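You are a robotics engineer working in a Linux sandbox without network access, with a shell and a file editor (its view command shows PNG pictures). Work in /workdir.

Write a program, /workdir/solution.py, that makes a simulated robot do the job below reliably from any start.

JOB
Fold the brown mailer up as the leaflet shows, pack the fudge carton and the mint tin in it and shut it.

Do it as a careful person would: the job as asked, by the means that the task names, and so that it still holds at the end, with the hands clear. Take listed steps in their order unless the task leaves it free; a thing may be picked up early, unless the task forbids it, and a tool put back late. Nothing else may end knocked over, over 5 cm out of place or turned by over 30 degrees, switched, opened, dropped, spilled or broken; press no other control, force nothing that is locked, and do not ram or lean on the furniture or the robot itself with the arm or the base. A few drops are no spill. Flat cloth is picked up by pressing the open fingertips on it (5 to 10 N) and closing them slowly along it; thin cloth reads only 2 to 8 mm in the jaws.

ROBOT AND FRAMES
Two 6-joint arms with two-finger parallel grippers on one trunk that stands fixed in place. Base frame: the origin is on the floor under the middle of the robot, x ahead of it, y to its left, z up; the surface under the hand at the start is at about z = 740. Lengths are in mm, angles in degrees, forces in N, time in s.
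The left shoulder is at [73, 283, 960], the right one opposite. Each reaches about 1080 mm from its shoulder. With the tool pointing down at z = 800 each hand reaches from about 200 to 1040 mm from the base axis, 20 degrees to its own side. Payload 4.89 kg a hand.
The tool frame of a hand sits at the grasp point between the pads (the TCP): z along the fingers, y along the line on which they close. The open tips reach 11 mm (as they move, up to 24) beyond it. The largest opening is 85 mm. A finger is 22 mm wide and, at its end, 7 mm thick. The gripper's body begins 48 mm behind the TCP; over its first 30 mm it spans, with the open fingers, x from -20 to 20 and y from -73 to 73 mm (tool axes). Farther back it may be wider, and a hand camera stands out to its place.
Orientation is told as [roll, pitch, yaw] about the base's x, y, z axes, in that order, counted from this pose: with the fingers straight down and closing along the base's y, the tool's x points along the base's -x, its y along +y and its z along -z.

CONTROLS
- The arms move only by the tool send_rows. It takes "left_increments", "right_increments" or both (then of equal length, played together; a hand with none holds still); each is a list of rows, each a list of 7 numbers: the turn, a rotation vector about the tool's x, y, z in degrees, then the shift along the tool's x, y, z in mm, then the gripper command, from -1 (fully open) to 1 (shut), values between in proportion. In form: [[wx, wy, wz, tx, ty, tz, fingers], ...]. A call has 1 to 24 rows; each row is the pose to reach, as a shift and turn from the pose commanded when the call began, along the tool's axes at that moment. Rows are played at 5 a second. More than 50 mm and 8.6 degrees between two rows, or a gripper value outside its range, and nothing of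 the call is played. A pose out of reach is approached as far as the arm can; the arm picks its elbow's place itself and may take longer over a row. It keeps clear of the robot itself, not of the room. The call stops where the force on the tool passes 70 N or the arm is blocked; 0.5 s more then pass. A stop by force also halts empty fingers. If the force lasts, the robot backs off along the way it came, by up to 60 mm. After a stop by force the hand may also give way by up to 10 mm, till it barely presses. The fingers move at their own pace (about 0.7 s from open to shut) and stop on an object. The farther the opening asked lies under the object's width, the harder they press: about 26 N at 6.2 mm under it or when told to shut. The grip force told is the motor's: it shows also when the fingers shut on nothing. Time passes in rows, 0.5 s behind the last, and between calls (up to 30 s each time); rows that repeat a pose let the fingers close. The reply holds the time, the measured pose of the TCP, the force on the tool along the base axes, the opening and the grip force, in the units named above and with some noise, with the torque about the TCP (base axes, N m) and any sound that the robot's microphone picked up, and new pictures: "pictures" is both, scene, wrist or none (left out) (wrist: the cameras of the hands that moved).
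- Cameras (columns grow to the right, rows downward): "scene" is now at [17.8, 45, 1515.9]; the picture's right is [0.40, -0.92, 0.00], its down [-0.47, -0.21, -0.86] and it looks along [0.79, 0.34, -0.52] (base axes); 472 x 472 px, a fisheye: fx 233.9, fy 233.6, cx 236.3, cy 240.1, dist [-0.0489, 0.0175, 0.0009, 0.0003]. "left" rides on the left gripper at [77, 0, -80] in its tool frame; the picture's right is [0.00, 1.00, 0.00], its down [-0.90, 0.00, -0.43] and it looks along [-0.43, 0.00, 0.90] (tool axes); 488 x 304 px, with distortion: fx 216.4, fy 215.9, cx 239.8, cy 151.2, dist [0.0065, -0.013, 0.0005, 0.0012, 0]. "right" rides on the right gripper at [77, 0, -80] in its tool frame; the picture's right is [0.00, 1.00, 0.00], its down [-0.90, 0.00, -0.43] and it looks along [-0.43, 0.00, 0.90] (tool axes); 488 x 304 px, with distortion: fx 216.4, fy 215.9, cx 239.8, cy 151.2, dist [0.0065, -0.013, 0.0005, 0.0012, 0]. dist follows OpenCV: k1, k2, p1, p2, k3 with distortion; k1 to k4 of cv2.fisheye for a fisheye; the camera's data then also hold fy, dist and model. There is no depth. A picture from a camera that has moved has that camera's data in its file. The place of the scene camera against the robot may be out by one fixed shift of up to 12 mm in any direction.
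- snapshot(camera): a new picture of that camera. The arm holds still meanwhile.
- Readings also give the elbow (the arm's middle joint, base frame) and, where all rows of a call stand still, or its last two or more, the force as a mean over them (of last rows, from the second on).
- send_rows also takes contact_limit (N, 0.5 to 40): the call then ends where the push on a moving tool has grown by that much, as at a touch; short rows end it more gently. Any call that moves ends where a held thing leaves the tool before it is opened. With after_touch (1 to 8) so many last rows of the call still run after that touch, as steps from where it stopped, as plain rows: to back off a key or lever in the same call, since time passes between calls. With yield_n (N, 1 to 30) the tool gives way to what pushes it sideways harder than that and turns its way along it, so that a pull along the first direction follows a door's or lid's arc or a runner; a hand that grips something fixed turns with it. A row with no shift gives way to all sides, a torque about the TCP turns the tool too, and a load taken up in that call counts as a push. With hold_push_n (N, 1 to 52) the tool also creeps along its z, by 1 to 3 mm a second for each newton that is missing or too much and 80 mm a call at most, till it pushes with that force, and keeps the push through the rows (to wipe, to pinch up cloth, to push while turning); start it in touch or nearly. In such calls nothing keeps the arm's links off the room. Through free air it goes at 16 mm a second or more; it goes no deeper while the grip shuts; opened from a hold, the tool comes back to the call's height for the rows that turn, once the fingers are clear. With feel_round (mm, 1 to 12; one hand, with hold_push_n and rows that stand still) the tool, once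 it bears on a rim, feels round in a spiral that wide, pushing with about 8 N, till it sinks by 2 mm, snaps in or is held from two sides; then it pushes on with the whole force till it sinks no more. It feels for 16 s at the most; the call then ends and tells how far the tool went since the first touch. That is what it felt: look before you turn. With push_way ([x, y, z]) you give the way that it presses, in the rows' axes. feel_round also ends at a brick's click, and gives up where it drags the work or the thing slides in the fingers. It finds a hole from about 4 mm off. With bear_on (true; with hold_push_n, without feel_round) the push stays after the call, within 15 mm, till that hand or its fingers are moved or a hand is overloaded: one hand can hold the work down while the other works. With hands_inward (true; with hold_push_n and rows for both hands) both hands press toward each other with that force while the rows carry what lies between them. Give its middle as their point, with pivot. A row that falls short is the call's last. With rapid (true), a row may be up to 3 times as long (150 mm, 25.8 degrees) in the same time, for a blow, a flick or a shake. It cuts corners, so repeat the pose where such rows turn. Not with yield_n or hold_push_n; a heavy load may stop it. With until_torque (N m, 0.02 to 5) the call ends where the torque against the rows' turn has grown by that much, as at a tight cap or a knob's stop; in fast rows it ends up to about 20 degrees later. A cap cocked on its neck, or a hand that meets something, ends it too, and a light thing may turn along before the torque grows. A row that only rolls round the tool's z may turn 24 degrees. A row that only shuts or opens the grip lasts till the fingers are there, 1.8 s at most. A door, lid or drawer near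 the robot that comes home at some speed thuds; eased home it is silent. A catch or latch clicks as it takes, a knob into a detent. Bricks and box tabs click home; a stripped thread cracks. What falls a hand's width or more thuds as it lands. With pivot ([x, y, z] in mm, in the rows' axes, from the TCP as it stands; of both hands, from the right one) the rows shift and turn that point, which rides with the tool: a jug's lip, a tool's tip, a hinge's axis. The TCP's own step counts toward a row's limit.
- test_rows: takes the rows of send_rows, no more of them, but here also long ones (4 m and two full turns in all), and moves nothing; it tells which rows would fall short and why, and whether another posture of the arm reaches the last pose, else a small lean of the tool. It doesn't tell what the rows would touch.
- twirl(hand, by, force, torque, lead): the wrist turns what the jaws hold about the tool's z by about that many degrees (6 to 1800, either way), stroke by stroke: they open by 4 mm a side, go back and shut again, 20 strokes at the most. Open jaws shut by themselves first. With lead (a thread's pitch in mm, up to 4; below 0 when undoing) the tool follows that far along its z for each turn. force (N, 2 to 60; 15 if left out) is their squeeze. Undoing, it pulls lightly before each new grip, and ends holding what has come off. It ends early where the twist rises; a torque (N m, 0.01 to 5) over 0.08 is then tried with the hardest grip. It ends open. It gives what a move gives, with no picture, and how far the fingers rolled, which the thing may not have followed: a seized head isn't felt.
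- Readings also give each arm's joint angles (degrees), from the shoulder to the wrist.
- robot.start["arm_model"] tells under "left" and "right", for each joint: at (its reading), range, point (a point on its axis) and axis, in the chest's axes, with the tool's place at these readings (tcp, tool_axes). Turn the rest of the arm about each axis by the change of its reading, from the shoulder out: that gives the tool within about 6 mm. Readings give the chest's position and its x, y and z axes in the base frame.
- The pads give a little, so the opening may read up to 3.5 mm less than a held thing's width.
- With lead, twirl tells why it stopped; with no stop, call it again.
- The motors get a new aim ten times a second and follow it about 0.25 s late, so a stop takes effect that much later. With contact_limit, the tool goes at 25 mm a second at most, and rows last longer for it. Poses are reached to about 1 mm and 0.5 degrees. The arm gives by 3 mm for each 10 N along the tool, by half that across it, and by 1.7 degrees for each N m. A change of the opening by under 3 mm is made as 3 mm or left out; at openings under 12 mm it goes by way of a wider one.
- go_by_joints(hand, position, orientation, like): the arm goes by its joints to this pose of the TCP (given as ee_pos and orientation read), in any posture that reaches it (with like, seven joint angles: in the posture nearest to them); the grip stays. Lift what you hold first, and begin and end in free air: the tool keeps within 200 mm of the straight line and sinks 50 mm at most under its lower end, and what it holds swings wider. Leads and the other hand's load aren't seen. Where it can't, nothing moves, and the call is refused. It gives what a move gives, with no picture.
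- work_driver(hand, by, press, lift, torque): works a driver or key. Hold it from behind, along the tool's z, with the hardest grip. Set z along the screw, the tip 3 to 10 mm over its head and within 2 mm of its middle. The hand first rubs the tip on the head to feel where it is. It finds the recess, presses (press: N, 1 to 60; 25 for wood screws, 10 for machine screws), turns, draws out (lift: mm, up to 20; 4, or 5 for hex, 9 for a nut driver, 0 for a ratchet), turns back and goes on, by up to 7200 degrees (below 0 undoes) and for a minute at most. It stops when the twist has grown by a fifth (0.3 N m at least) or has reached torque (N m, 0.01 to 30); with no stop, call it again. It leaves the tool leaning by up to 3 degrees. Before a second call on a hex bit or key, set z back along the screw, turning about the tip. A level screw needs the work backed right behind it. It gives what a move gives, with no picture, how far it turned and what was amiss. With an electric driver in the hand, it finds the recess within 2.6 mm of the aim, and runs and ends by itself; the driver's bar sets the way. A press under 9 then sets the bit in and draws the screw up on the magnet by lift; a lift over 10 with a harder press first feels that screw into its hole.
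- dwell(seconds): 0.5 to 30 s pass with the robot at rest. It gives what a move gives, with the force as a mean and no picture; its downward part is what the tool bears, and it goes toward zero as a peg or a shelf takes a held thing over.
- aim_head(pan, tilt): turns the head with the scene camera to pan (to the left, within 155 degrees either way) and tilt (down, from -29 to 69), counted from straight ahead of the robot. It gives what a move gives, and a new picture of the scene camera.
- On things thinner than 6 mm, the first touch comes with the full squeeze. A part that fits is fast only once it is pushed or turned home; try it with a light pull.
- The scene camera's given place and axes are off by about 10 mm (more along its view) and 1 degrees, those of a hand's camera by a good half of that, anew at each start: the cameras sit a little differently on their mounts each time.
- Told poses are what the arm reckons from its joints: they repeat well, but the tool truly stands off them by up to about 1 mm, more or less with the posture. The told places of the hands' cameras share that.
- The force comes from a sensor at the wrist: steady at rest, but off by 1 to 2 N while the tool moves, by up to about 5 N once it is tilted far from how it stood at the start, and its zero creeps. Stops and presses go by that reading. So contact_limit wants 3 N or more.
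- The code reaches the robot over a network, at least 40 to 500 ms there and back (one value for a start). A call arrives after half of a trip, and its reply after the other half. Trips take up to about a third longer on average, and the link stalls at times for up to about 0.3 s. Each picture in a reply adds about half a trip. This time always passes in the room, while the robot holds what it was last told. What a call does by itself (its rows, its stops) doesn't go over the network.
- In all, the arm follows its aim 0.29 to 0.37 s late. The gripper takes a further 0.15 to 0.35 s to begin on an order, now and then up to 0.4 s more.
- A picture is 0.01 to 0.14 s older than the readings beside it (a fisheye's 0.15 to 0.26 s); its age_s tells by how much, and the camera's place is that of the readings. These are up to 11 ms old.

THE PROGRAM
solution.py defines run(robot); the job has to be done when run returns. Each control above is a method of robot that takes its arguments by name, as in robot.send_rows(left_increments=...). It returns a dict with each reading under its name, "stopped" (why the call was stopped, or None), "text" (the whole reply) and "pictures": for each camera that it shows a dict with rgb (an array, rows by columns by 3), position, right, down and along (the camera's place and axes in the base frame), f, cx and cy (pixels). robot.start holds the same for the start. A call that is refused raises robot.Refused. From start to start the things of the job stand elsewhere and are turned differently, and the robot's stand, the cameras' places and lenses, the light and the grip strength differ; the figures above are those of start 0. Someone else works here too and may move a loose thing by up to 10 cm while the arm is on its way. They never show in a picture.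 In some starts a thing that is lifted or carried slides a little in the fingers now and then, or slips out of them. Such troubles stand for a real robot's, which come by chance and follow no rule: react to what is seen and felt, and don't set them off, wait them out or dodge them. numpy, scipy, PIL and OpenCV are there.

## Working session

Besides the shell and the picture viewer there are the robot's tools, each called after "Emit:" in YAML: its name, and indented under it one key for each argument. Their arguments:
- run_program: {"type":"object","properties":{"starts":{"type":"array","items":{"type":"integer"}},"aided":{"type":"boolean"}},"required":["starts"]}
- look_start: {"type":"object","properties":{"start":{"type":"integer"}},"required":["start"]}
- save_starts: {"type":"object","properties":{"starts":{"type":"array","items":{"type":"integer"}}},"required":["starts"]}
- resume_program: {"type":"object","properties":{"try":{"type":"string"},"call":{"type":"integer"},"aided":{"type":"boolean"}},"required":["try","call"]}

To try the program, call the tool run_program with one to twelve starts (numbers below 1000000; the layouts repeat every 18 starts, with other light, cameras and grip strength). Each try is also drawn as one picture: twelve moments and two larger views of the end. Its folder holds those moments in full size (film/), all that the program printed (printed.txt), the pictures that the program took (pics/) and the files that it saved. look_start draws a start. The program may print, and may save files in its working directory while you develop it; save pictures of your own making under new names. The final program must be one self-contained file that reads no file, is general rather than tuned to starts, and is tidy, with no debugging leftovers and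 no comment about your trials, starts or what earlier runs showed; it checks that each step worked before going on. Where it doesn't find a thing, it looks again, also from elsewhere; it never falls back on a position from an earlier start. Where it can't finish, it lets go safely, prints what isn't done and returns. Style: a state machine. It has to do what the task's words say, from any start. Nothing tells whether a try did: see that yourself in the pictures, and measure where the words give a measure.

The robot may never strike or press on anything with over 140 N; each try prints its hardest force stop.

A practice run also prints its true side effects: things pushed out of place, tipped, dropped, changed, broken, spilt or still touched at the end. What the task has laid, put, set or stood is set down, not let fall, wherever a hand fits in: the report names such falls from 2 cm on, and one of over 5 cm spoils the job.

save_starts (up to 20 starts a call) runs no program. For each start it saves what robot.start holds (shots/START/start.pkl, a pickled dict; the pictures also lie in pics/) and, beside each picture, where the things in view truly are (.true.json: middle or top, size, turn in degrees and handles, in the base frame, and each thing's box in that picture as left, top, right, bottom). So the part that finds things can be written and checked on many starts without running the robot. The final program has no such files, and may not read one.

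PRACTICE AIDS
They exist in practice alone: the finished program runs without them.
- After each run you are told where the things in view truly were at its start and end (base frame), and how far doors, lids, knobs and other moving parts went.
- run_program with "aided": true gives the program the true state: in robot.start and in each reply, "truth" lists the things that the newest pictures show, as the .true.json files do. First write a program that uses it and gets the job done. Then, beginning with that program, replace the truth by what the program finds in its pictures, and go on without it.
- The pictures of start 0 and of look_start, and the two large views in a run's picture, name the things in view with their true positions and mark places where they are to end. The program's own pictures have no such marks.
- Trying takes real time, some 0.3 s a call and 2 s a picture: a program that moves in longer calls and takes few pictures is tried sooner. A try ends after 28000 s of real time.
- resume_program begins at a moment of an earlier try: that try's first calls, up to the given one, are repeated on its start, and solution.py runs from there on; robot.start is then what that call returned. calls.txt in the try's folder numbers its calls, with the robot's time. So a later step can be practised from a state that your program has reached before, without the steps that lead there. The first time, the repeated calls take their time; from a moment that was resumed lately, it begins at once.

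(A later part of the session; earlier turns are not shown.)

```bash
cd /workdir/dev; cat src/d_eyes.py; cat src/z_dev.py
```

```text
# ------------------------------------------------------------------------------------------------- the eyes

class View:
    """A picture and the camera that took it."""

    def __init__(self, picture, mount=None):
        self.rgb = np.asarray(picture["rgb"], np.float32)
        self.position = vec(*picture["position"])
        self.axes = turned(rotation_vector(np.column_stack([picture[name] for name in ("right", "down", "along")])))
        self.mount = mount or dict.fromkeys(range(6), 0.0)      # the camera's shift and turn against its told pose
        self.focus = vec(picture["f"], picture.get("fy", picture["f"]))
        self.centre = vec(picture["cx"], picture["cy"])
        self.lens = np.r_[picture.get("dist", []), np.zeros(5)]
        self.fisheye = picture.get("model") == "fisheye"

    def depth(self, points):
        return (points - self.position) @ self.axes[:, 2]

    def project(self, points):
        mount = vec(*self.mount.values())
        x, y, z = np.moveaxis(((points - self.position) @ self.axes - mount[:3]) @ turned(mount[3:]), -1, 0)
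        k = self.lens
        if self.fisheye:
            radius = np.hypot(x, y) + 1e-9
            angle = np.arctan2(radius, z)
            scale = angle * np.polyval([k[3], k[2], k[1], k[0], 1], angle ** 2) / radius
            u, v = x * scale, y * scale
        else:
            x, y = x / np.maximum(z, 3), y / np.maximum(z, 3)
            square = np.minimum(x * x + y * y, 2)
            scale = np.polyval([k[4], k[1], k[0], 1], square) + 2 * np.clip(k[3] * x + k[2] * y, -0.01, 0.01)
            u, v = x * scale + k[3] * square, y * scale + k[2] * square
        return np.stack([u, v], -1) * self.focus + self.centre


def sample(image, pixels):
    return cv2.remap(image, pixels.astype(np.float32), None, cv2.INTER_LINEAR)


def grid(xs, ys, height):
    return np.stack(np.broadcast_arrays(xs[:, None], ys[None, :], TABLE + height), -1)


def chroma(rgb):
    """Warmth (red against blue) and tint (magenta against green), both free of the brightness."""
    red, green, blue = np.moveaxis(np.log(rgb + 8), -1, 0)
    return red - blue, (red + blue) / 2 - green


def blank_stencil(yaw, cell):
    """The flat blank (1) and a margin round it (-1), as a square array centred on the floor panel."""
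    half = int(300 / cell)
    mask = np.zeros((2 * half + 1,) * 2, np.uint8)
    for panel in PANELS.values():
        corners = np.array(panel.outline) @ turned(Z * yaw)[:2, :2].T / cell + half
        cv2.fillConvexPoly(mask, np.round(corners[:, ::-1] * 16).astype(np.int32), 1, shift=4)
    return 2 * mask.astype(np.float32) - cv2.dilate(mask, np.ones((2 * int(16 / cell) + 1,) * 2, np.uint8))


def match_blank(evidence, points, yaws):
    """The best place of the flat blank in a top view that holds 1 for card and -1 for table."""
    cell, best = points[1, 0, 0] - points[0, 0, 0], (-np.inf,)
    for yaw in yaws:
        stencil = blank_stencil(yaw, cell)
        score = cv2.filter2D(evidence, -1, stencil, borderType=cv2.BORDER_CONSTANT) / np.abs(stencil).sum()
        at = np.unravel_index(score.argmax(), score.shape)
        best = max(best, (score[at], *points[at][:2], yaw))
    return best


def disc(radius):
    return cv2.getStructuringElement(cv2.MORPH_ELLIPSE, (2 * radius + 1,) * 2)


def cover(view, outlines):
    """The pixels within any of these convex outlines."""
    mask = np.zeros(view.rgb.shape[:2], np.uint8)
    for pixels in outlines:
        cv2.fillConvexPoly(mask, cv2.convexHull(np.round(pixels.reshape(-1, 2) * 16).astype(np.int32)), 1, shift=4)
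    return mask


class Sight:
    """What a view tells of one thing: which pixels are the thing, which are not, and a signal that rises
    where its outline is crossed outward."""

    def __init__(self, view, thing, inside, outside, signal):
        self.view, self.thing, self.inside, self.outside, self.signal = view, thing, inside, outside, signal
        self.evidence = inside.astype(np.float32) - outside

    def projected(self):
        slabs = self.thing.slabs()
        ends = np.cumsum([slab.shape[1] for slab in slabs])[:-1]
        return np.split(self.view.project(np.concatenate(slabs, 1)), ends, 1)

    def silhouette(self):
        return cover(self.view, self.projected())

    def overlap(self):
        return float((self.evidence * self.silhouette()).sum())

    def misfit(self):
        """The pixels that contradict the model, as a share of those that bear it out."""
        mask = self.silhouette()
        _, labels = cv2.connectedComponents(cv2.morphologyEx(self.inside.astype(np.uint8), cv2.MORPH_OPEN, disc(1)))
        joined = np.isin(labels, labels[mask > 0]) & (labels > 0)
        wrong = (self.outside & (cv2.erode(mask, disc(3)) > 0)) | (joined & (cv2.dilate(mask, disc(3)) == 0))
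        return (wrong.sum() + 5) / max((self.inside & (mask > 0)).sum(), 1)

    def match(self, radius):
        """Pair the model's outline with edges in the picture; gives a function that tells the gaps in pixels."""
        slabs = self.projected()
        normals = []
        for slab in slabs:
            middle = slab.mean(0)
            normal = unit((np.roll(middle, -1, 0) - middle) @ [[0, 1], [-1, 0]] + 1e-9)
            normals.append(normal * np.sign(((middle - middle.mean(0)) * normal).sum(1))[:, None])
        normals, faces = np.vstack(normals), np.concatenate(slabs, 1)
        face, index = (faces * normals).sum(2).argmax(0), np.arange(len(normals))
        steps = np.arange(-radius - 3, radius + 3.1, 0.5)
        probes = faces[face, index, None] + normals[:, None] * steps[:, None]
        free = sample(self.silhouette().astype(np.float32), probes)[:, (steps >= 2) & (steps <= 4)].max(1) < 0.3
        signal, evidence = sample(self.signal, probes), sample(self.evidence, probes)
        rise = (signal[:, 7:-5] - signal[:, 5:-7]).clip(0)
        valid = (evidence[:, :-12] > 0.5) & (evidence[:, 12:] < -0.5)
        best = (rise * valid).argmax(1)
        weights = rise ** 2 * (np.abs(np.arange(rise.shape[1]) - best[:, None]) <= 3)
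        offsets = weights @ steps[6:-6] / (weights.sum(1) + 1e-9)
        index = index[free & valid[index, best]]
        face, normals = face[index], normals[index]
        edges = (faces[face, index] * normals).sum(1) + offsets[index]
        return lambda: (np.concatenate(self.projected(), 1)[face, index] * normals).sum(1) - edges


class HandView(View):
    """A hand camera's picture, with its colours measured against the table's."""

    def __init__(self, reply, hand, mount, table):
        super().__init__(reply["pictures"][hand], mount)
        corners = table.top()
        ahead = corners[self.depth(corners) > 20]
        hands = cover(self, [self.project(part) for each in HANDS for part in hand_parts(reply, each)
                             if self.depth(part).min() > 3])
        # The floor has the card's colour, so only pixels count that have the table behind them.
        self.usable = cover(self, [self.project(ahead)]) > cv2.dilate(hands, disc(4))
        rgb = cv2.GaussianBlur(self.rgb, (0, 0), 0.7)
        (warmth, tint), light = chroma(rgb), rgb.max(2)
        bright = self.usable & (rgb[..., 2] >= 0.5 * np.percentile(rgb[self.usable, 2], 90))
        cool = bright & (warmth <= np.percentile(warmth[bright], 10) + 0.12)
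        self.warmth, self.tint = warmth - np.median(warmth[cool]), tint - np.median(tint[cool])
        self.light = light / np.median(light[cool])
        self.blue = self.usable & (np.abs(self.warmth) < 0.2) & (np.abs(self.tint) < 0.07) & (self.light > 0.25)
        self.card = self.usable & (self.warmth > 0.4) & (np.abs(self.tint) < 0.15)


def without_specks(mask, radius):
    return cv2.morphologyEx(mask.astype(np.uint8), cv2.MORPH_OPEN, disc(radius)) > 0


def distance_to(mask):
    return cv2.distanceTransform((~mask).astype(np.uint8), cv2.DIST_L2, 3)


def sight_of_mailer(view, box):
    """Card that lies nearer to paper than to the table may be a drawing on the leaflet."""
    paper = without_specks(view.usable & ~view.card & ~view.blue & (view.light > 0.7), 2)
    card = view.card & (distance_to(without_specks(view.blue, 2)) <= distance_to(paper))
    red, _, blue = np.moveaxis(view.rgb, -1, 0)
    return Sight(view, box, card, view.blue, blue - red * blue[card].sum() / (red[card].sum() + 1))


def sight_of_item(view, item):
    """The item is the largest patch of its tint, with the label that this encloses."""
    strength = view.tint / item.tint
    tinted = cv2.morphologyEx((view.usable & (strength > 0.5)).astype(np.uint8), cv2.MORPH_CLOSE, disc(3))
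    outlines = cv2.findContours(tinted, cv2.RETR_EXTERNAL, cv2.CHAIN_APPROX_SIMPLE)[0]
    patch = cover(view, sorted(outlines, key=cv2.contourArea)[-1:]) > 0
    return Sight(view, item, patch, view.usable & ~patch, -strength.clip(0, 1))


# Something to be fitted: a dict, a key in it, the change that moves the outline by about a millimetre, and how
# firmly the former value is believed.
Unknown = namedtuple("Unknown", "values key scale belief")


def unknowns_of(thing, keys, belief=1.0):
    return [Unknown(thing.state, key, 0.4 if key == "yaw" else 1.0, belief if key in PLACE else 0.05) for key in keys]


def values_of(unknowns):
    return vec(*(unknown.values[unknown.key] / unknown.scale for unknown in unknowns))


def nudge(unknown, amount):
    unknown.values[unknown.key] += amount * unknown.scale


def climb(sights, unknowns, steps):
    """Coarse search: change one unknown at a time while the overlap grows."""
    def merit():
        return sum(sight.overlap() for sight in sights) - 4 * np.abs(values_of(unknowns) - start).sum()

    start = values_of(unknowns)
    best = merit()
    for step in steps:
        for _ in range(8):
            before = best
            for unknown in unknowns:
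                for amount in (step, -step):
                    nudge(unknown, amount)
                    score = merit()
                    if score > best:
                        best = score
                        break
                    nudge(unknown, -amount)
            if best == before:
                break


def refine(sights, unknowns, radii):
    """Fine fit: least squares on the gaps between outline and edges. Gives the number of edges that fit."""
    start, beliefs = values_of(unknowns), np.diag([unknown.belief for unknown in unknowns])
    for radius in radii:
        matches = [sight.match(radius) for sight in sights]
        gaps, slopes = np.concatenate([match() for match in matches]), []
        for unknown in unknowns:
            nudge(unknown, 0.1)
            slopes.append((np.concatenate([match() for match in matches]) - gaps) / 0.1)
            nudge(unknown, -0.1)
        weighted = np.array(slopes) / (1 + (3 * gaps / radius) ** 2)
        pull = weighted @ gaps + beliefs @ (values_of(unknowns) - start)
        for unknown, amount in zip(unknowns, np.linalg.solve(weighted @ np.array(slopes).T + beliefs, -pull)):
            nudge(unknown, np.clip(amount, -8, 8))
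    return (np.abs(gaps) < 1.5).sum()


class Eyes:
    def __init__(self):
        self.table = None
        self.mounts = {hand: dict.fromkeys(range(6), 0.0) for hand in HANDS}

    def view(self, reply, hand):
        return HandView(reply, hand, self.mounts[hand], self.table)

    def calibrate(self, views, box):
        """Fit the cameras' mounts together with the flat blank's place."""
        sights, place = [sight_of_mailer(view, box) for view in views], unknowns_of(box, PLACE)
        climb(sights, place, (16, 6))
        mounts = [Unknown(mount, key, 1.0 if key < 3 else 0.2, 0.05) for mount in self.mounts.values() for key in mount]
        edges = refine(sights, place + mounts, (12, 10, 8, 6, 4, 3, 2, 2, 2))
        return edges > 80 * len(views) and max(sight.misfit() for sight in sights) < 0.1

    def fit_mailer(self, views, box, free, otherwise=None, tolerance=0.02):
        """Fit these parts of the mailer's state, starting from the belief or from what it may be otherwise.
        False, with the state kept, if the views don't bear it out."""
        sights, before = [sight_of_mailer(view, box) for view in views], dict(box.state)
        creases, place = [key for key in free if key not in PLACE], [key for key in free if key in PLACE]
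        best, least = None, tolerance
        self.edges, self.sights, self.misfit = 0, sights, 9  #DEV
        for searched in ([], creases, place):
            for guess in [{}] + [otherwise] * bool(otherwise):
                if least > 0.006:
                    box.state.update({**before, **guess})
                    climb(sights, unknowns_of(box, searched), (24, 10, 4))
                    edges = refine(sights, unknowns_of(box, free), (14, 10, 8, 6, 4, 3, 2, 2))
                    misfit = max(sight.misfit() for sight in sights)
                    if misfit < self.misfit: self.edges, self.misfit = edges, misfit  #DEV
                    if edges > 50 and misfit < least:
                        best, least = dict(box.state), misfit
        box.state.update(best or before)
        return best is not None

    def fit_item(self, view, item):
        """Find an item near its believed place. True if its outline fits; if not, its place is only rough."""
        sight = sight_of_item(view, item)
        points = grid(*(item.state[key] + np.arange(-300.0, 300, 2) for key in "xy"), item.foot + item.size[2] - item.band / 2)
        patch = (sample(sight.evidence, view.project(points)) > 0) & (view.depth(points) > 20)
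        if patch.sum() < 100:
            return False
        middle, (length, width), yaw = cv2.minAreaRect(points[patch, :2].astype(np.float32))
        item.state.update(x=middle[0], y=middle[1], yaw=yaw + 90 * (length < width))
        edges = refine([sight], unknowns_of(item, PLACE, 0.05), (12, 8, 6, 4, 3, 3))
        self.edges, self.sights, self.misfit = edges, [sight], sight.misfit()  #DEV
        return sight.misfit() < 0.15

    def survey(self, picture, items):
        """Find the table and the items roughly in a picture of the head camera. Gives the flat blank or None."""
        view = View(picture)
        xs, ys = np.arange(250.0, 1300, 5), np.arange(-900.0, 900, 5)
        points = grid(xs, ys, CARD)
        rgb = cv2.GaussianBlur(sample(view.rgb, view.project(points)), (0, 0), 0.8)
        warmth, tint = chroma(rgb)
        near = (np.abs(points[..., 0] - 800) < 150) & (np.abs(points[..., 1]) < 500)
        cool = near & (warmth < np.percentile(warmth[near], 40))
        table_warmth, table_tint, light = (np.median(value[cool]) for value in (warmth, tint, rgb[..., 2]))
        warmth, tint = warmth - table_warmth, tint - table_tint
        blue = (np.abs(warmth) < 0.15) & (np.abs(tint) < 0.06) & (rgb[..., 2] > 0.5 * light)
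        _, labels = cv2.connectedComponents(cv2.morphologyEx(blue.astype(np.uint8), cv2.MORPH_OPEN, np.ones((3, 3))))
        blue = (labels > 0) & (np.bincount(labels[cool], minlength=labels.max() + 1) > 200)[labels]
        edge = np.percentile(xs[blue[:, np.abs(ys) < 450].argmax(0)], 30) + 18
        band = blue[(xs > edge + 20) & (xs < edge + 250)]
        table = self.table = Table(edge, np.median(ys[band.argmax(1)]), np.median(ys[::-1][band[:, ::-1].argmax(1)]))
        top = ((points[..., 0] > edge - 10) & (points[..., 0] < edge + 650)
               & (points[..., 1] > table.right) & (points[..., 1] < table.left))
        evidence = (top & (warmth > 0.5) & (np.abs(tint) < 0.15)).astype(np.float32) - blue
        yaw = match_blank(evidence, points, np.arange(-180, 180, 6))[3]
        score, *place = match_blank(evidence, points, yaw + np.arange(-4, 5))
        found = score > 0.55
        for item in items:
            tint = chroma(sample(view.rgb, view.project(grid(xs, ys, item.size[2] / 2))))[1] - table_tint
            strength = cv2.GaussianBlur(np.clip(np.sign(item.tint) * tint - 0.06, 0, 0.2) * top, (0, 0), 5)
            at = np.unravel_index(strength.argmax(), strength.shape)
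            item.state.update(zip("xy", points[at]))
            found &= strength[at] > 0.01
        return Mailer(*place) if found else None




# ======================================================================================== DEV OVERLAY
import pickle, base64, time, traceback
np.set_printoptions(precision=1, suppress=True, linewidth=200)
DEV = dict(truth=True, stop=None, resume=None, log=False, edges={})
#CONFIG
TRUE_NAMES = {'front wall': 'front', 'back wall': 'back', 'lid': 'lid', 'tuck flap': 'flap'}
for _w, _s in (('right', 1), ('left', -1)):
    for _a, _b in (('front ear', 'front ear'), ('back ear', 'back ear'), ('outer wall', 'outer'), ('wall top', 'ridge'), ('inner wall', 'inner'), ('lid wing', 'wing')):
        TRUE_NAMES[_w + ' ' + _a] = (_b, _s)
def short(k): return k[:2] if isinstance(k, str) else 'RL'[k[1] < 0] + ''.join(w[0] for w in k[0].split()).upper()
def fake(robot): return type(robot).__name__ == 'Fake'
def things(T): return {t['name'].replace('brown mailer ', ''): t for t in (T.get('things', T) if isinstance(T, dict) else T or [])}
def true_state(D):
    S = {TRUE_NAMES[n]: t['now'] for n, t in D.items() if n in TRUE_NAMES and 'now' in t}
    m = D.get('brown mailer')
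    if m:
        yaw = m['yaw']; A = []
        if m['tilt'] < 3:
            for n, v in (('tuck flap', None), ('back wall', None), ('front wall', None)):
                if n in D and 'axis' in D[n]:
                    A.append(wrap(np.degrees(np.arctan2(D[n]['axis'][1], D[n]['axis'][0])) - yaw, 180))
        S.update(x=m['centre'][0], y=m['centre'][1], yaw=yaw + (np.clip(np.mean(A), -.5, .5) if A else 0))
    return S
class Spy:
    def __init__(s, robot): s.r = robot; s.n = 0; s.start = robot.start; s.Refused = robot.Refused; s.last = robot.start
    def __getattr__(s, name):
        f = getattr(s.r, name)
        def g(**k):
            r = f(**k); s.n += 1; s.last = r
            ex = [l[:25] + l[62:150] if 'reach' in l else l[:90] for l in r['text'].split('\n') if l.startswith('heard') or 'short' in l or 'reach' in l]
            st = r.get('stopped')
            ex = [l for l in ex if 'click, click' not in l]
            if ex or st and 'left the tool' not in st and 'as was asked' not in st: print('   [%d]' % s.n, (st or '')[:110], *ex)
            elif st and 'left the tool' in st and JOB.loaded: print('   [%d] LOST at' % s.n, JOB.frame.from_base(r[JOB.worker + '_ee_pos']))
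            return r
        return g
JOB = None
def truth_now():
    if fake(JOB.robot.r): return {}
    return things(JOB.robot.snapshot(camera='scene').get('truth'))
def show(tag='', D=None):
    if fake(JOB.robot.r): return
    D = truth_now() if D is None else D; S = true_state(D); o = []
    if 'x' in S and JOB.box: o.append('d%s %.1f t%d' % (JOB.frame.from_base((S['x'], S['y'], 740))[:2], wrap(S['yaw'] - JOB.box['yaw']), D['brown mailer']['tilt']))
    o += ['%s=%.0f' % (short(k), v) for k, v in S.items() if k not in PLACE and abs(v) > 3.5 and not (abs(v - 90) < 2.5 and JOB.box and JOB.box[k] in (88, 90, 92) and 'inner wall' in str(JOB.done))]
    for it in (JOB.carton, JOB.tin):
        t = D.get(it.name)
        if t and JOB.box and norm(vec(*t['centre']) - JOB.frame.origin) < 120: o.append('%s%s %.0f' % (it.name[0], JOB.box.frame().from_base(t['centre']), wrap(t['yaw'] - JOB.box['yaw'], 180)))
    print('  T[%d] %s' % (JOB.robot.n, tag), *o)
def hands_log(tag=''):
    H = JOB.hands; f = JOB.frame if JOB.box else ROOM
    if not fake(JOB.robot.r): print('  H[%d] %s' % (JOB.robot.n, tag), *['%s%s e%s F%s g%.1f' % (h[0].upper(), H.aim(h, f, True).tip, H.aim(h, f, True).tip - H.aim(h, f).tip, H.force(h, f), H.opening(h)) for h in HANDS if H.aim(h, f).tip[2] < 200])
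RECORDS = []; LOG = open("fits.txt", "w")
def record(kind, views, **k):
    if fake(JOB.robot.r): return
    RECORDS.append(0); D = {}
    for v in views: D.update(things(getattr(v, 'truth', None)))
    pickle.dump(dict(kind=kind, n=JOB.robot.n, state=JOB.now, side=JOB.side, replies=[v.dev for v in views], truth=D, **k), open('look_%03d.pkl' % JOB.robot.n, 'wb'))
    return D
class DevView: pass
RealEyes = Eyes
class Eyes(RealEyes):
    def view(self, reply, hand):
        v = DevView() if DEV['truth'] or fake(JOB.robot.r) else RealEyes.view(self, reply, hand)
        v.truth = reply.get('truth'); v.dev = ({k: x for k, x in reply.items() if k not in ('text', 'truth')}, hand)
        return v
    def survey(self, picture, items):
        if fake(JOB.robot.r): D = things(JOB.robot.r.layout)
        else:
            D = things(JOB.robot.last.get('truth')); pickle.dump(dict(kind='survey', picture=picture, truth=D), open('look_%03d.pkl' % JOB.robot.n, 'wb'))
        if not DEV['truth'] and not fake(JOB.robot.r):
            box = RealEyes.survey(self, picture, items); S = true_state(D)
            if box and 'x' in S: print('  survey', box.place() - vec(S['x'], S['y'], box['yaw'] + wrap(S['yaw'] - box['yaw'])), vec(*vars(self.table).values()))
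            return box
        S = true_state(D)
        if fake(JOB.robot.r): self.table = Table(JOB.robot.r.edge, -600, 600)
        else: RealEyes.survey(self, picture, items)
        for it in items: t = D[it.name]; it.state.update(x=t['centre'][0], y=t['centre'][1], yaw=t['yaw'])
        return Mailer(S['x'], S['y'], S['yaw'])
    def calibrate(self, views, box):
        D = record('calibrate', views, before=dict(box.state), table=dict(vars(self.table)))
        if DEV['truth'] or fake(JOB.robot.r): return True
        ok = RealEyes.calibrate(self, views, box); S = true_state(D)
        if 'x' in S or not ok: print('  calibrate', ok, 'x' in S and box.place() - vec(S['x'], S['y'], box['yaw'] + wrap(S['yaw'] - box['yaw'])))
        return ok
    def fit_mailer(self, views, box, free, *k):
        if fake(JOB.robot.r): return True
        D = record('mailer', views, before=dict(box.state), free=free, k=k, mounts=self.mounts, table=dict(vars(self.table)), items=[(dict(i.state), i.foot) for i in (JOB.carton, JOB.tin)])
        if not DEV['truth']:
            t = time.process_time(); ok = RealEyes.fit_mailer(self, views, box, free, *k); S = true_state(D)
            bad = any(abs(wrap(box[k] - S[k])) > (2.5 if k in ('x', 'y') else 1.3 if k == 'yaw' else 4 if k in ('back', 'lid', 'front') else 10) for k in free if k in S)
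            if bad or not ok or self.misfit > .012 or DEV['log']: print('  fit[%d]' % JOB.robot.n, ok, '%.3f' % self.misfit, self.edges, *['%s=%.0f' % (short(k), box[k]) + ('(%+.1f)' % wrap(box[k] - S[k]) if k in S else '') for k in free])
            LOG.write('[%d] %s %s %.3f %d ' % (JOB.robot.n, JOB.now, ok, self.misfit, self.edges) + ' '.join('%s=%.1f' % (short(k), box[k]) + ('(%+.1f)' % wrap(box[k] - S[k]) if k in S else '') for k in free) + ' | ' + ' '.join('%s=%.0f' % (short(k), v) for k, v in S.items() if k not in free and abs(v) > 3) + '\n'); LOG.flush()
            return ok
        D2 = truth_now(); D2.update(D); show('look', D2); S = true_state(D2)
        box.state.update({k: S[k] for k in free if k in S})
        return True
    def fit_item(self, view, item, *a, **k):
        if fake(JOB.robot.r): return True
        was = item.middle()
        D = record('item', [view], before=dict(item.state), name=item.name, foot=item.foot, mounts=self.mounts, table=dict(vars(self.table)), box=dict(JOB.box.state)); t = D.get(item.name)
        if not DEV['truth']:
            ok = RealEyes.fit_item(self, view, item, *a, **k)
            e = t and (item.middle()[:2] - t['centre'][:2], round(float(wrap(item.state['yaw'] - t['yaw'], 180)), 1), t['tilt'])
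            line = ' '.join(map(str, ('  item[%d]' % JOB.robot.n, item.name[0], ok, '%.3f' % self.misfit, 'moved', (item.middle() - was)[:2], 'in box', JOB.frame.from_base(item.middle())[:2], e)))
            LOG.write(line + '\n')
            if not ok or norm(item.middle() - was) > 50 or e and (norm(e[0]) > 3 or e[2] > 3) or DEV['log']: print(line)
            return ok
        t = t or truth_now().get(item.name)
        if t: print('  item[%d]' % JOB.robot.n, item.name, t['centre'], t['yaw'], t['tilt'], 'moved', vec(*t['centre'])[:2] - item.middle()[:2]); item.state.update(x=t['centre'][0], y=t['centre'][1], yaw=t['yaw'])
        return bool(t)
def freeze(o):
    if isinstance(o, (Mailer, Item, Eyes, Hands)) or type(o).__name__ == 'Table': return ('obj', type(o).__name__, {k: freeze(v) for k, v in vars(o).items() if k not in ('robot', 'reply', 'sights')})
    return o
def thaw(o):
    if isinstance(o, tuple) and len(o) == 3 and isinstance(o[0], str) and o[0] == 'obj':
        x = object.__new__(globals()[o[1]]); vars(x).update({k: thaw(v) for k, v in o[2].items()}); return x
    return o
_move = Hands.move
def move(self, frame, paths, *a, **k):
    r = _move(self, frame, paths, *a, **k)
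    if JOB.now in DEV.get('trace', ()): hands_log(str(r)); show()
    return r
Hands.move = move
RealJob = Job
class Job(RealJob):
    def step(self, state):
        self.now = state
        if state == DEV['stop'] or (state, self.side) == DEV['stop']: return None
        print('%s%s@%d' % (state, '+-'[self.side < 0], self.robot.n), end=' ')
        if not fake(self.robot.r):
            pickle.dump((state, self.robot.n, {k: freeze(v) for k, v in {**vars(self), 'to_pack': len(self.to_pack)}.items() if k not in ('robot',)}), open('state_%03d.pkl' % self.robot.n, 'wb'))
        return RealJob.step(self, state)
    def wait(self, seconds):
        RealJob.wait(self, seconds)
        if not fake(self.robot.r): LOG.write('[%d] wait %s F%s\n' % (self.robot.n, self.now, self.hands.force(self.worker, self.frame)))
        if DEV['log']: hands_log('wait'); show('wait')
    def pinch(self, hand, *a, **k):
        ok = RealJob.pinch(self, hand, *a, **k)
        LOG.write('[%d] pinch %s %.1f\n' % (self.robot.n, self.now, self.hands.opening(hand)))
        if DEV['log']: hands_log('pinch')
        return ok or fake(self.robot.r)
    def press(self, *a, **k):
        ok = RealJob.press(self, *a, **k)
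        if DEV['log']: hands_log('press')
        return ok or fake(self.robot.r)
def run(robot):
    global JOB
    JOB = Job(Spy(robot)); state = 'survey'
    if DEV['resume']:
        state, JOB.robot.n, saved = pickle.loads(base64.b64decode(DEV['resume']))
        for k, v in saved.items():
            x = thaw(v)
            if k == 'to_pack': JOB.to_pack = JOB.to_pack[2 - x:]
            elif k in ('hands', 'eyes', 'carton', 'tin'): vars(getattr(JOB, k)).update(vars(x))
            else: setattr(JOB, k, x)
        JOB.tries.clear(); state = DEV.get('state', state)
    try: JOB.run(state)
    except Exception: traceback.print_exc(file=__import__('sys').stdout)
    LOG.close(); print('END call', JOB.robot.n, 't', JOB.hands.reply['time'])
    if JOB.box and JOB.robot.start.get('truth') is not None: show('end')
```

```bash
cd /workdir; ls runs/050_start4 runs/050_start4/film; ls runs/050_start4/pics | head -80; sed -n 1,200p runs/050_start4/calls.txt | sed -n 95,150p | cut -c1-200
```

```text
runs/050_start4:
calls.txt
film
film.png
fits.txt
look_081.pkl
look_125.pkl
look_130.pkl
look_132.pkl
look_144.pkl
look_146.pkl
look_148.pkl
look_153.pkl
look_165.pkl
look_167.pkl
look_169.pkl
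look_174.pkl
look_176.pkl
look_178.pkl
look_190.pkl
look_192.pkl
look_197.pkl
look_199.pkl
look_201.pkl
look_213.pkl
look_215.pkl
look_228.pkl
look_230.pkl
look_232.pkl
look_252.pkl
look_254.pkl
look_256.pkl
look_276.pkl
look_278.pkl
look_280.pkl
look_300.pkl
look_302.pkl
look_304.pkl
look_324.pkl
look_326.pkl
look_328.pkl
look_348.pkl
look_350.pkl
look_352.pkl
pics
printed.txt
solution.py
state_077.pkl
state_099.pkl
state_115.pkl
state_121.pkl
state_132.pkl
state_148.pkl
state_153.pkl
state_169.pkl
state_178.pkl
state_192.pkl
state_201.pkl
state_215.pkl
state_233.pkl
state_257.pkl
state_281.pkl
state_305.pkl
state_329.pkl

runs/050_start4/film:
00_0s.png
01_57s.png
02_108s.png
03_150s.png
04_191s.png
05_305s.png
06_494s.png
07_569s.png
08_638s.png
09_734s.png
10_799s.png
11_871s.png
098_right.json
098_right.png
100_scene.json
100_scene.png
101_left.json
101_left.png
102_right.json
102_right.png
104_scene.json
104_scene.png
106_scene.json
106_scene.png
108_scene.json
108_scene.png
110_scene.json
110_scene.png
112_scene.json
112_scene.png
114_scene.json
114_scene.png
116_scene.json
116_scene.png
118_scene.json
118_scene.png
120_scene.json
120_scene.png
153_left.json
153_left.png
158_left.json
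158_left.png
161_left.json
161_left.png
175_left.json
175_left.png
177_left.json
177_left.png
179_left.json
179_left.png
185_right.json
185_right.png
199_right.json
199_right.png
201_right.json
201_right.png
203_right.json
203_right.png
209_right.json
209_right.png
211_right.json
211_right.png
213_right.json
213_right.png
227_right.json
227_right.png
229_right.json
229_right.png
234_left.json
234_left.png
236_left.json
236_left.png
238_left.json
238_left.png
252_left.json
252_left.png
254_left.json
254_left.png
255_scene.json
255_scene.png
268_left.json
268_left.png
270_left.json
270_left.png
272_left.json
272_left.png
273_scene.json
273_scene.png
274_scene.json
274_scene.png
293_left.json
293_left.png
95 163.1 s snapshot
96 167.2 s send_rows
97 167.6 s snapshot
98 169.8 s send_rows
99 170.0 s snapshot
100 172.2 s send_rows
101 174.0 s send_rows
102 175.7 s send_rows
103 180.6 s send_rows
104 185.3 s dwell
105 188.2 s send_rows
106 191.3 s send_rows
107 194.6 s send_rows
108 199.3 s send_rows
109 201.4 s send_rows
110 205.1 s send_rows
111 215.9 s dwell
112 221.7 s send_rows
113 222.8 s send_rows
114 224.7 s send_rows
115 229.1 s send_rows
116 231.2 s send_rows
117 236.5 s send_rows
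118 238.6 s send_rows
119 242.5 s dwell
120 245.2 s send_rows
121 248.8 s send_rows
122 254.4 s send_rows
123 255.9 s send_rows
124 259.9 s send_rows
125 260.2 s snapshot
126 262.2 s send_rows
127 265.9 s send_rows
128 267.4 s send_rows
129 268.7 s send_rows
130 268.9 s snapshot
131 271.0 s send_rows
132 271.3 s snapshot
133 275.7 s send_rows
134 277.6 s send_rows
135 281.9 s send_rows
136 287.7 s dwell
137 290.9 s send_rows
138 293.0 s send_rows
139 294.9 s send_rows
140 299.2 s send_rows
141 305.0 s dwell
142 308.1 s send_rows
143 312.4 s send_rows
144 312.8 s snapshot
145 314.8 s send_rows
146 315.1 s snapshot
147 317.2 s send_rows
148 317.4 s snapshot
149 319.5 s send_rows
150 323.2 s send_rows
```

```bash
cd /workdir; cat dev/tf.py; cat dev/bd
```

```text
"""tf.py run [n ...]: refit recorded mailer looks with the present code"""
from lk import *; import sys,time
globals().update(load()); ims=[]; run=sys.argv[1]; N=[int(a) for a in sys.argv[2:] if a.isdigit()]
for l in looks(run):
    if l['kind']!='mailer' or N and l['n'] not in N: continue
    e=Eyes(); e.table=Table(0,0,0); vars(e.table).update(l['table']); e.mounts=l['mounts']; box=Mailer(0,0,0); box.state.update(l['before']); S=true_state(l['truth'])
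    k=l['k'] or ()
    if 'alt' in sys.argv: s=l['side']; k=(dict(zip(('back',('outer',s),('ridge',s),('inner',s)),(84,50,41,70))),.015)
    t=time.time(); ok=e.fit_mailer([e.view(*r) for r in l['replies']],box,l['free'],*k)
    print(l['n'],l['state'],ok,'%.3f'%e.misfit,e.edges,*['%s=%.1f'%(short(k),box[k])+('(%+.1f)'%wrap(box[k]-S[k]) if k in S else '') for k in l['free']],'%.1fs'%(time.time()-t))
    if N: ims+=[overlay(s,str(l['n']),ev='ev' in sys.argv) for s in e.sights]
if ims: mont(ims,min(2,len(ims)),sc=.8)
#!/usr/bin/env python3
"""bd [final] [key=value ...] [resume=RUN:CALL] [patch=file.py]"""
import sys,glob,base64,py_compile,pickle
src=''.join(open(f).read() for f in sorted(glob.glob('/workdir/dev/src/[a-f]_*.py')))
if 'final' in sys.argv: src=''.join(l for l in src.splitlines(True) if not l.rstrip().endswith('#DEV'))
else:
    cfg={}; extra=''
    for a in sys.argv[1:]:
        k,v=a.split('=',1)
        if k=='resume':
            r,c=v.split(':'); f=glob.glob(f'/workdir/runs/{r}*/**/state_{int(c):03d}.pkl',recursive=True)[0]
            cfg[k]=base64.b64encode(open(f,'rb').read()).decode(); print('resume',f,pickle.load(open(f,'rb'))[:2])
        elif k=='patch': extra+=open(v).read()
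        else:
            try: cfg[k]=eval(v)
            except NameError: cfg[k]=v
    src+=open('/workdir/dev/src/z_dev.py').read().replace('#CONFIG',f'DEV.update({cfg!r})')+extra
open('/workdir/solution.py','w').write(src); py_compile.compile('/workdir/solution.py',doraise=True)
```

```bash
cd /workdir/dev; python3 tf.py 050_start4 125 132 144 148; grep -n "take_hold\|ears\|straighten" ../runs/048_start4/fits.txt | head -20; grep -n "take_hold\|ears\|straighten" ../runs/048_start5/fits.txt | head -20
```

```text
125 take_hold True 0.014 109 x=724.5(-1.5) y=-1.6(-0.6) ya=-90.3(+0.2) fr=72.5(+2.2) ba=74.9(-1.0) li=-2.1(+1.8) 0.2s
132 take_hold True 0.011 165 x=723.3(-1.7) y=-1.1(-0.1) ya=-89.9(+0.1) ba=74.3(-1.9) li=-0.5(+3.1) 0.2s
144 ears False 0.025 112 x=723.3(-1.7) y=-1.1(-0.1) ya=-89.9(+0.1) ba=74.3(-9.8) li=-0.5(+2.9) LFE=92.0(-0.6) LBE=92.0 0.2s
148 ears True 0.023 138 x=723.3(-1.7) y=-2.3(-0.3) ya=-89.9(+0.1) ba=83.7(-0.3) li=-3.5(-0.2) LFE=91.6(-1.0) LBE=92.0 0.2s
17:[130] take_hold True 0.000 134 x=722.4(-0.6) y=-2.5(-0.5) ya=-89.9(+0.1) fr=72.0(+2.0) ba=73.2(+0.5) li=-4.7(-0.3) | 
18:[132] pinch take_hold 2.8
19:[135] take_hold True 0.000 126 x=722.0(-2.0) y=-1.9(+0.1) ya=-89.3(+0.2) ba=71.4(-0.9) li=-3.7(+0.7) | fr=87
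20:[139] wait ears F[0.7 0.8 0. ]
21:[144] wait ears F[ 0.7 -0.5 -0.3]
22:[147] ears True 0.000 152 x=722.1(-0.9) y=-2.4(-0.4) ya=-89.4(+0.1) ba=67.4(-1.3) li=-3.1(+1.3) LFE=92.1(-2.0) LBE=92.3(-3.1) | fr=87
25:[156] wait ears F[-0.2  1.  -0.1]
26:[161] wait ears F[ 0.2 -0.6  0.3]
27:[164] ears True 0.000 148 x=720.3(-1.7) y=-1.4(-0.4) ya=-89.3(+0.1) ba=67.2(-0.4) li=-4.8(-0.3) RFE=91.9(+0.1) RBE=91.9(-4.8) | fr=88 LFE=94 LBE=95
28:[166] pinch straighten 2.8
29:[170] straighten True 0.000 151 x=720.5(-1.5) y=-1.6(+0.4) ya=-89.2(+0.2) ba=79.0(-0.8) li=-3.9(+0.6) | fr=87 LFE=94 LBE=95 RFE=92 RBE=90
11:[94] take_hold True 0.000 134 x=622.5(+0.5) y=-0.0(-1.0) ya=-90.4(+0.1) fr=71.4(+1.0) ba=73.9(+0.7) li=-5.3(-0.2) | 
12:[96] pinch take_hold 2.8
13:[99] take_hold True 0.000 122 x=623.5(+0.5) y=-0.3(-0.3) ya=-90.6(-0.0) ba=72.6(-0.6) li=-4.3(+0.8) | fr=88
14:[103] wait ears F[ 0.4  0.7 -0.1]
15:[108] wait ears F[-0.  -1.   0.6]
16:[111] ears True 0.000 155 x=623.7(+0.7) y=-0.1(-0.1) ya=-90.6(-0.0) ba=67.3(-0.7) li=-4.1(+1.0) LFE=92.4(-0.0) LBE=92.2(-4.4) | fr=88
19:[120] wait ears F[ 0.7  0.2 -0.5]
20:[125] wait ears F[-0.3 -0.2 -0.1]
21:[128] ears True 0.000 145 x=624.4(+1.4) y=-0.6(-0.6) ya=-90.7(-0.2) ba=65.7(-1.8) li=-2.3(+2.9) RFE=91.7(+0.8) RBE=91.8(-7.3) | fr=87 LFE=92 LBE=97
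22:[130] pinch straighten 2.8
23:[134] straighten True 0.000 143 x=624.3(+1.3) y=-0.7(-0.7) ya=-90.7(-0.1) ba=78.7(-1.6) li=-3.1(+2.1) | fr=87 LFE=92 LBE=96 RFE=91 RBE=90
```

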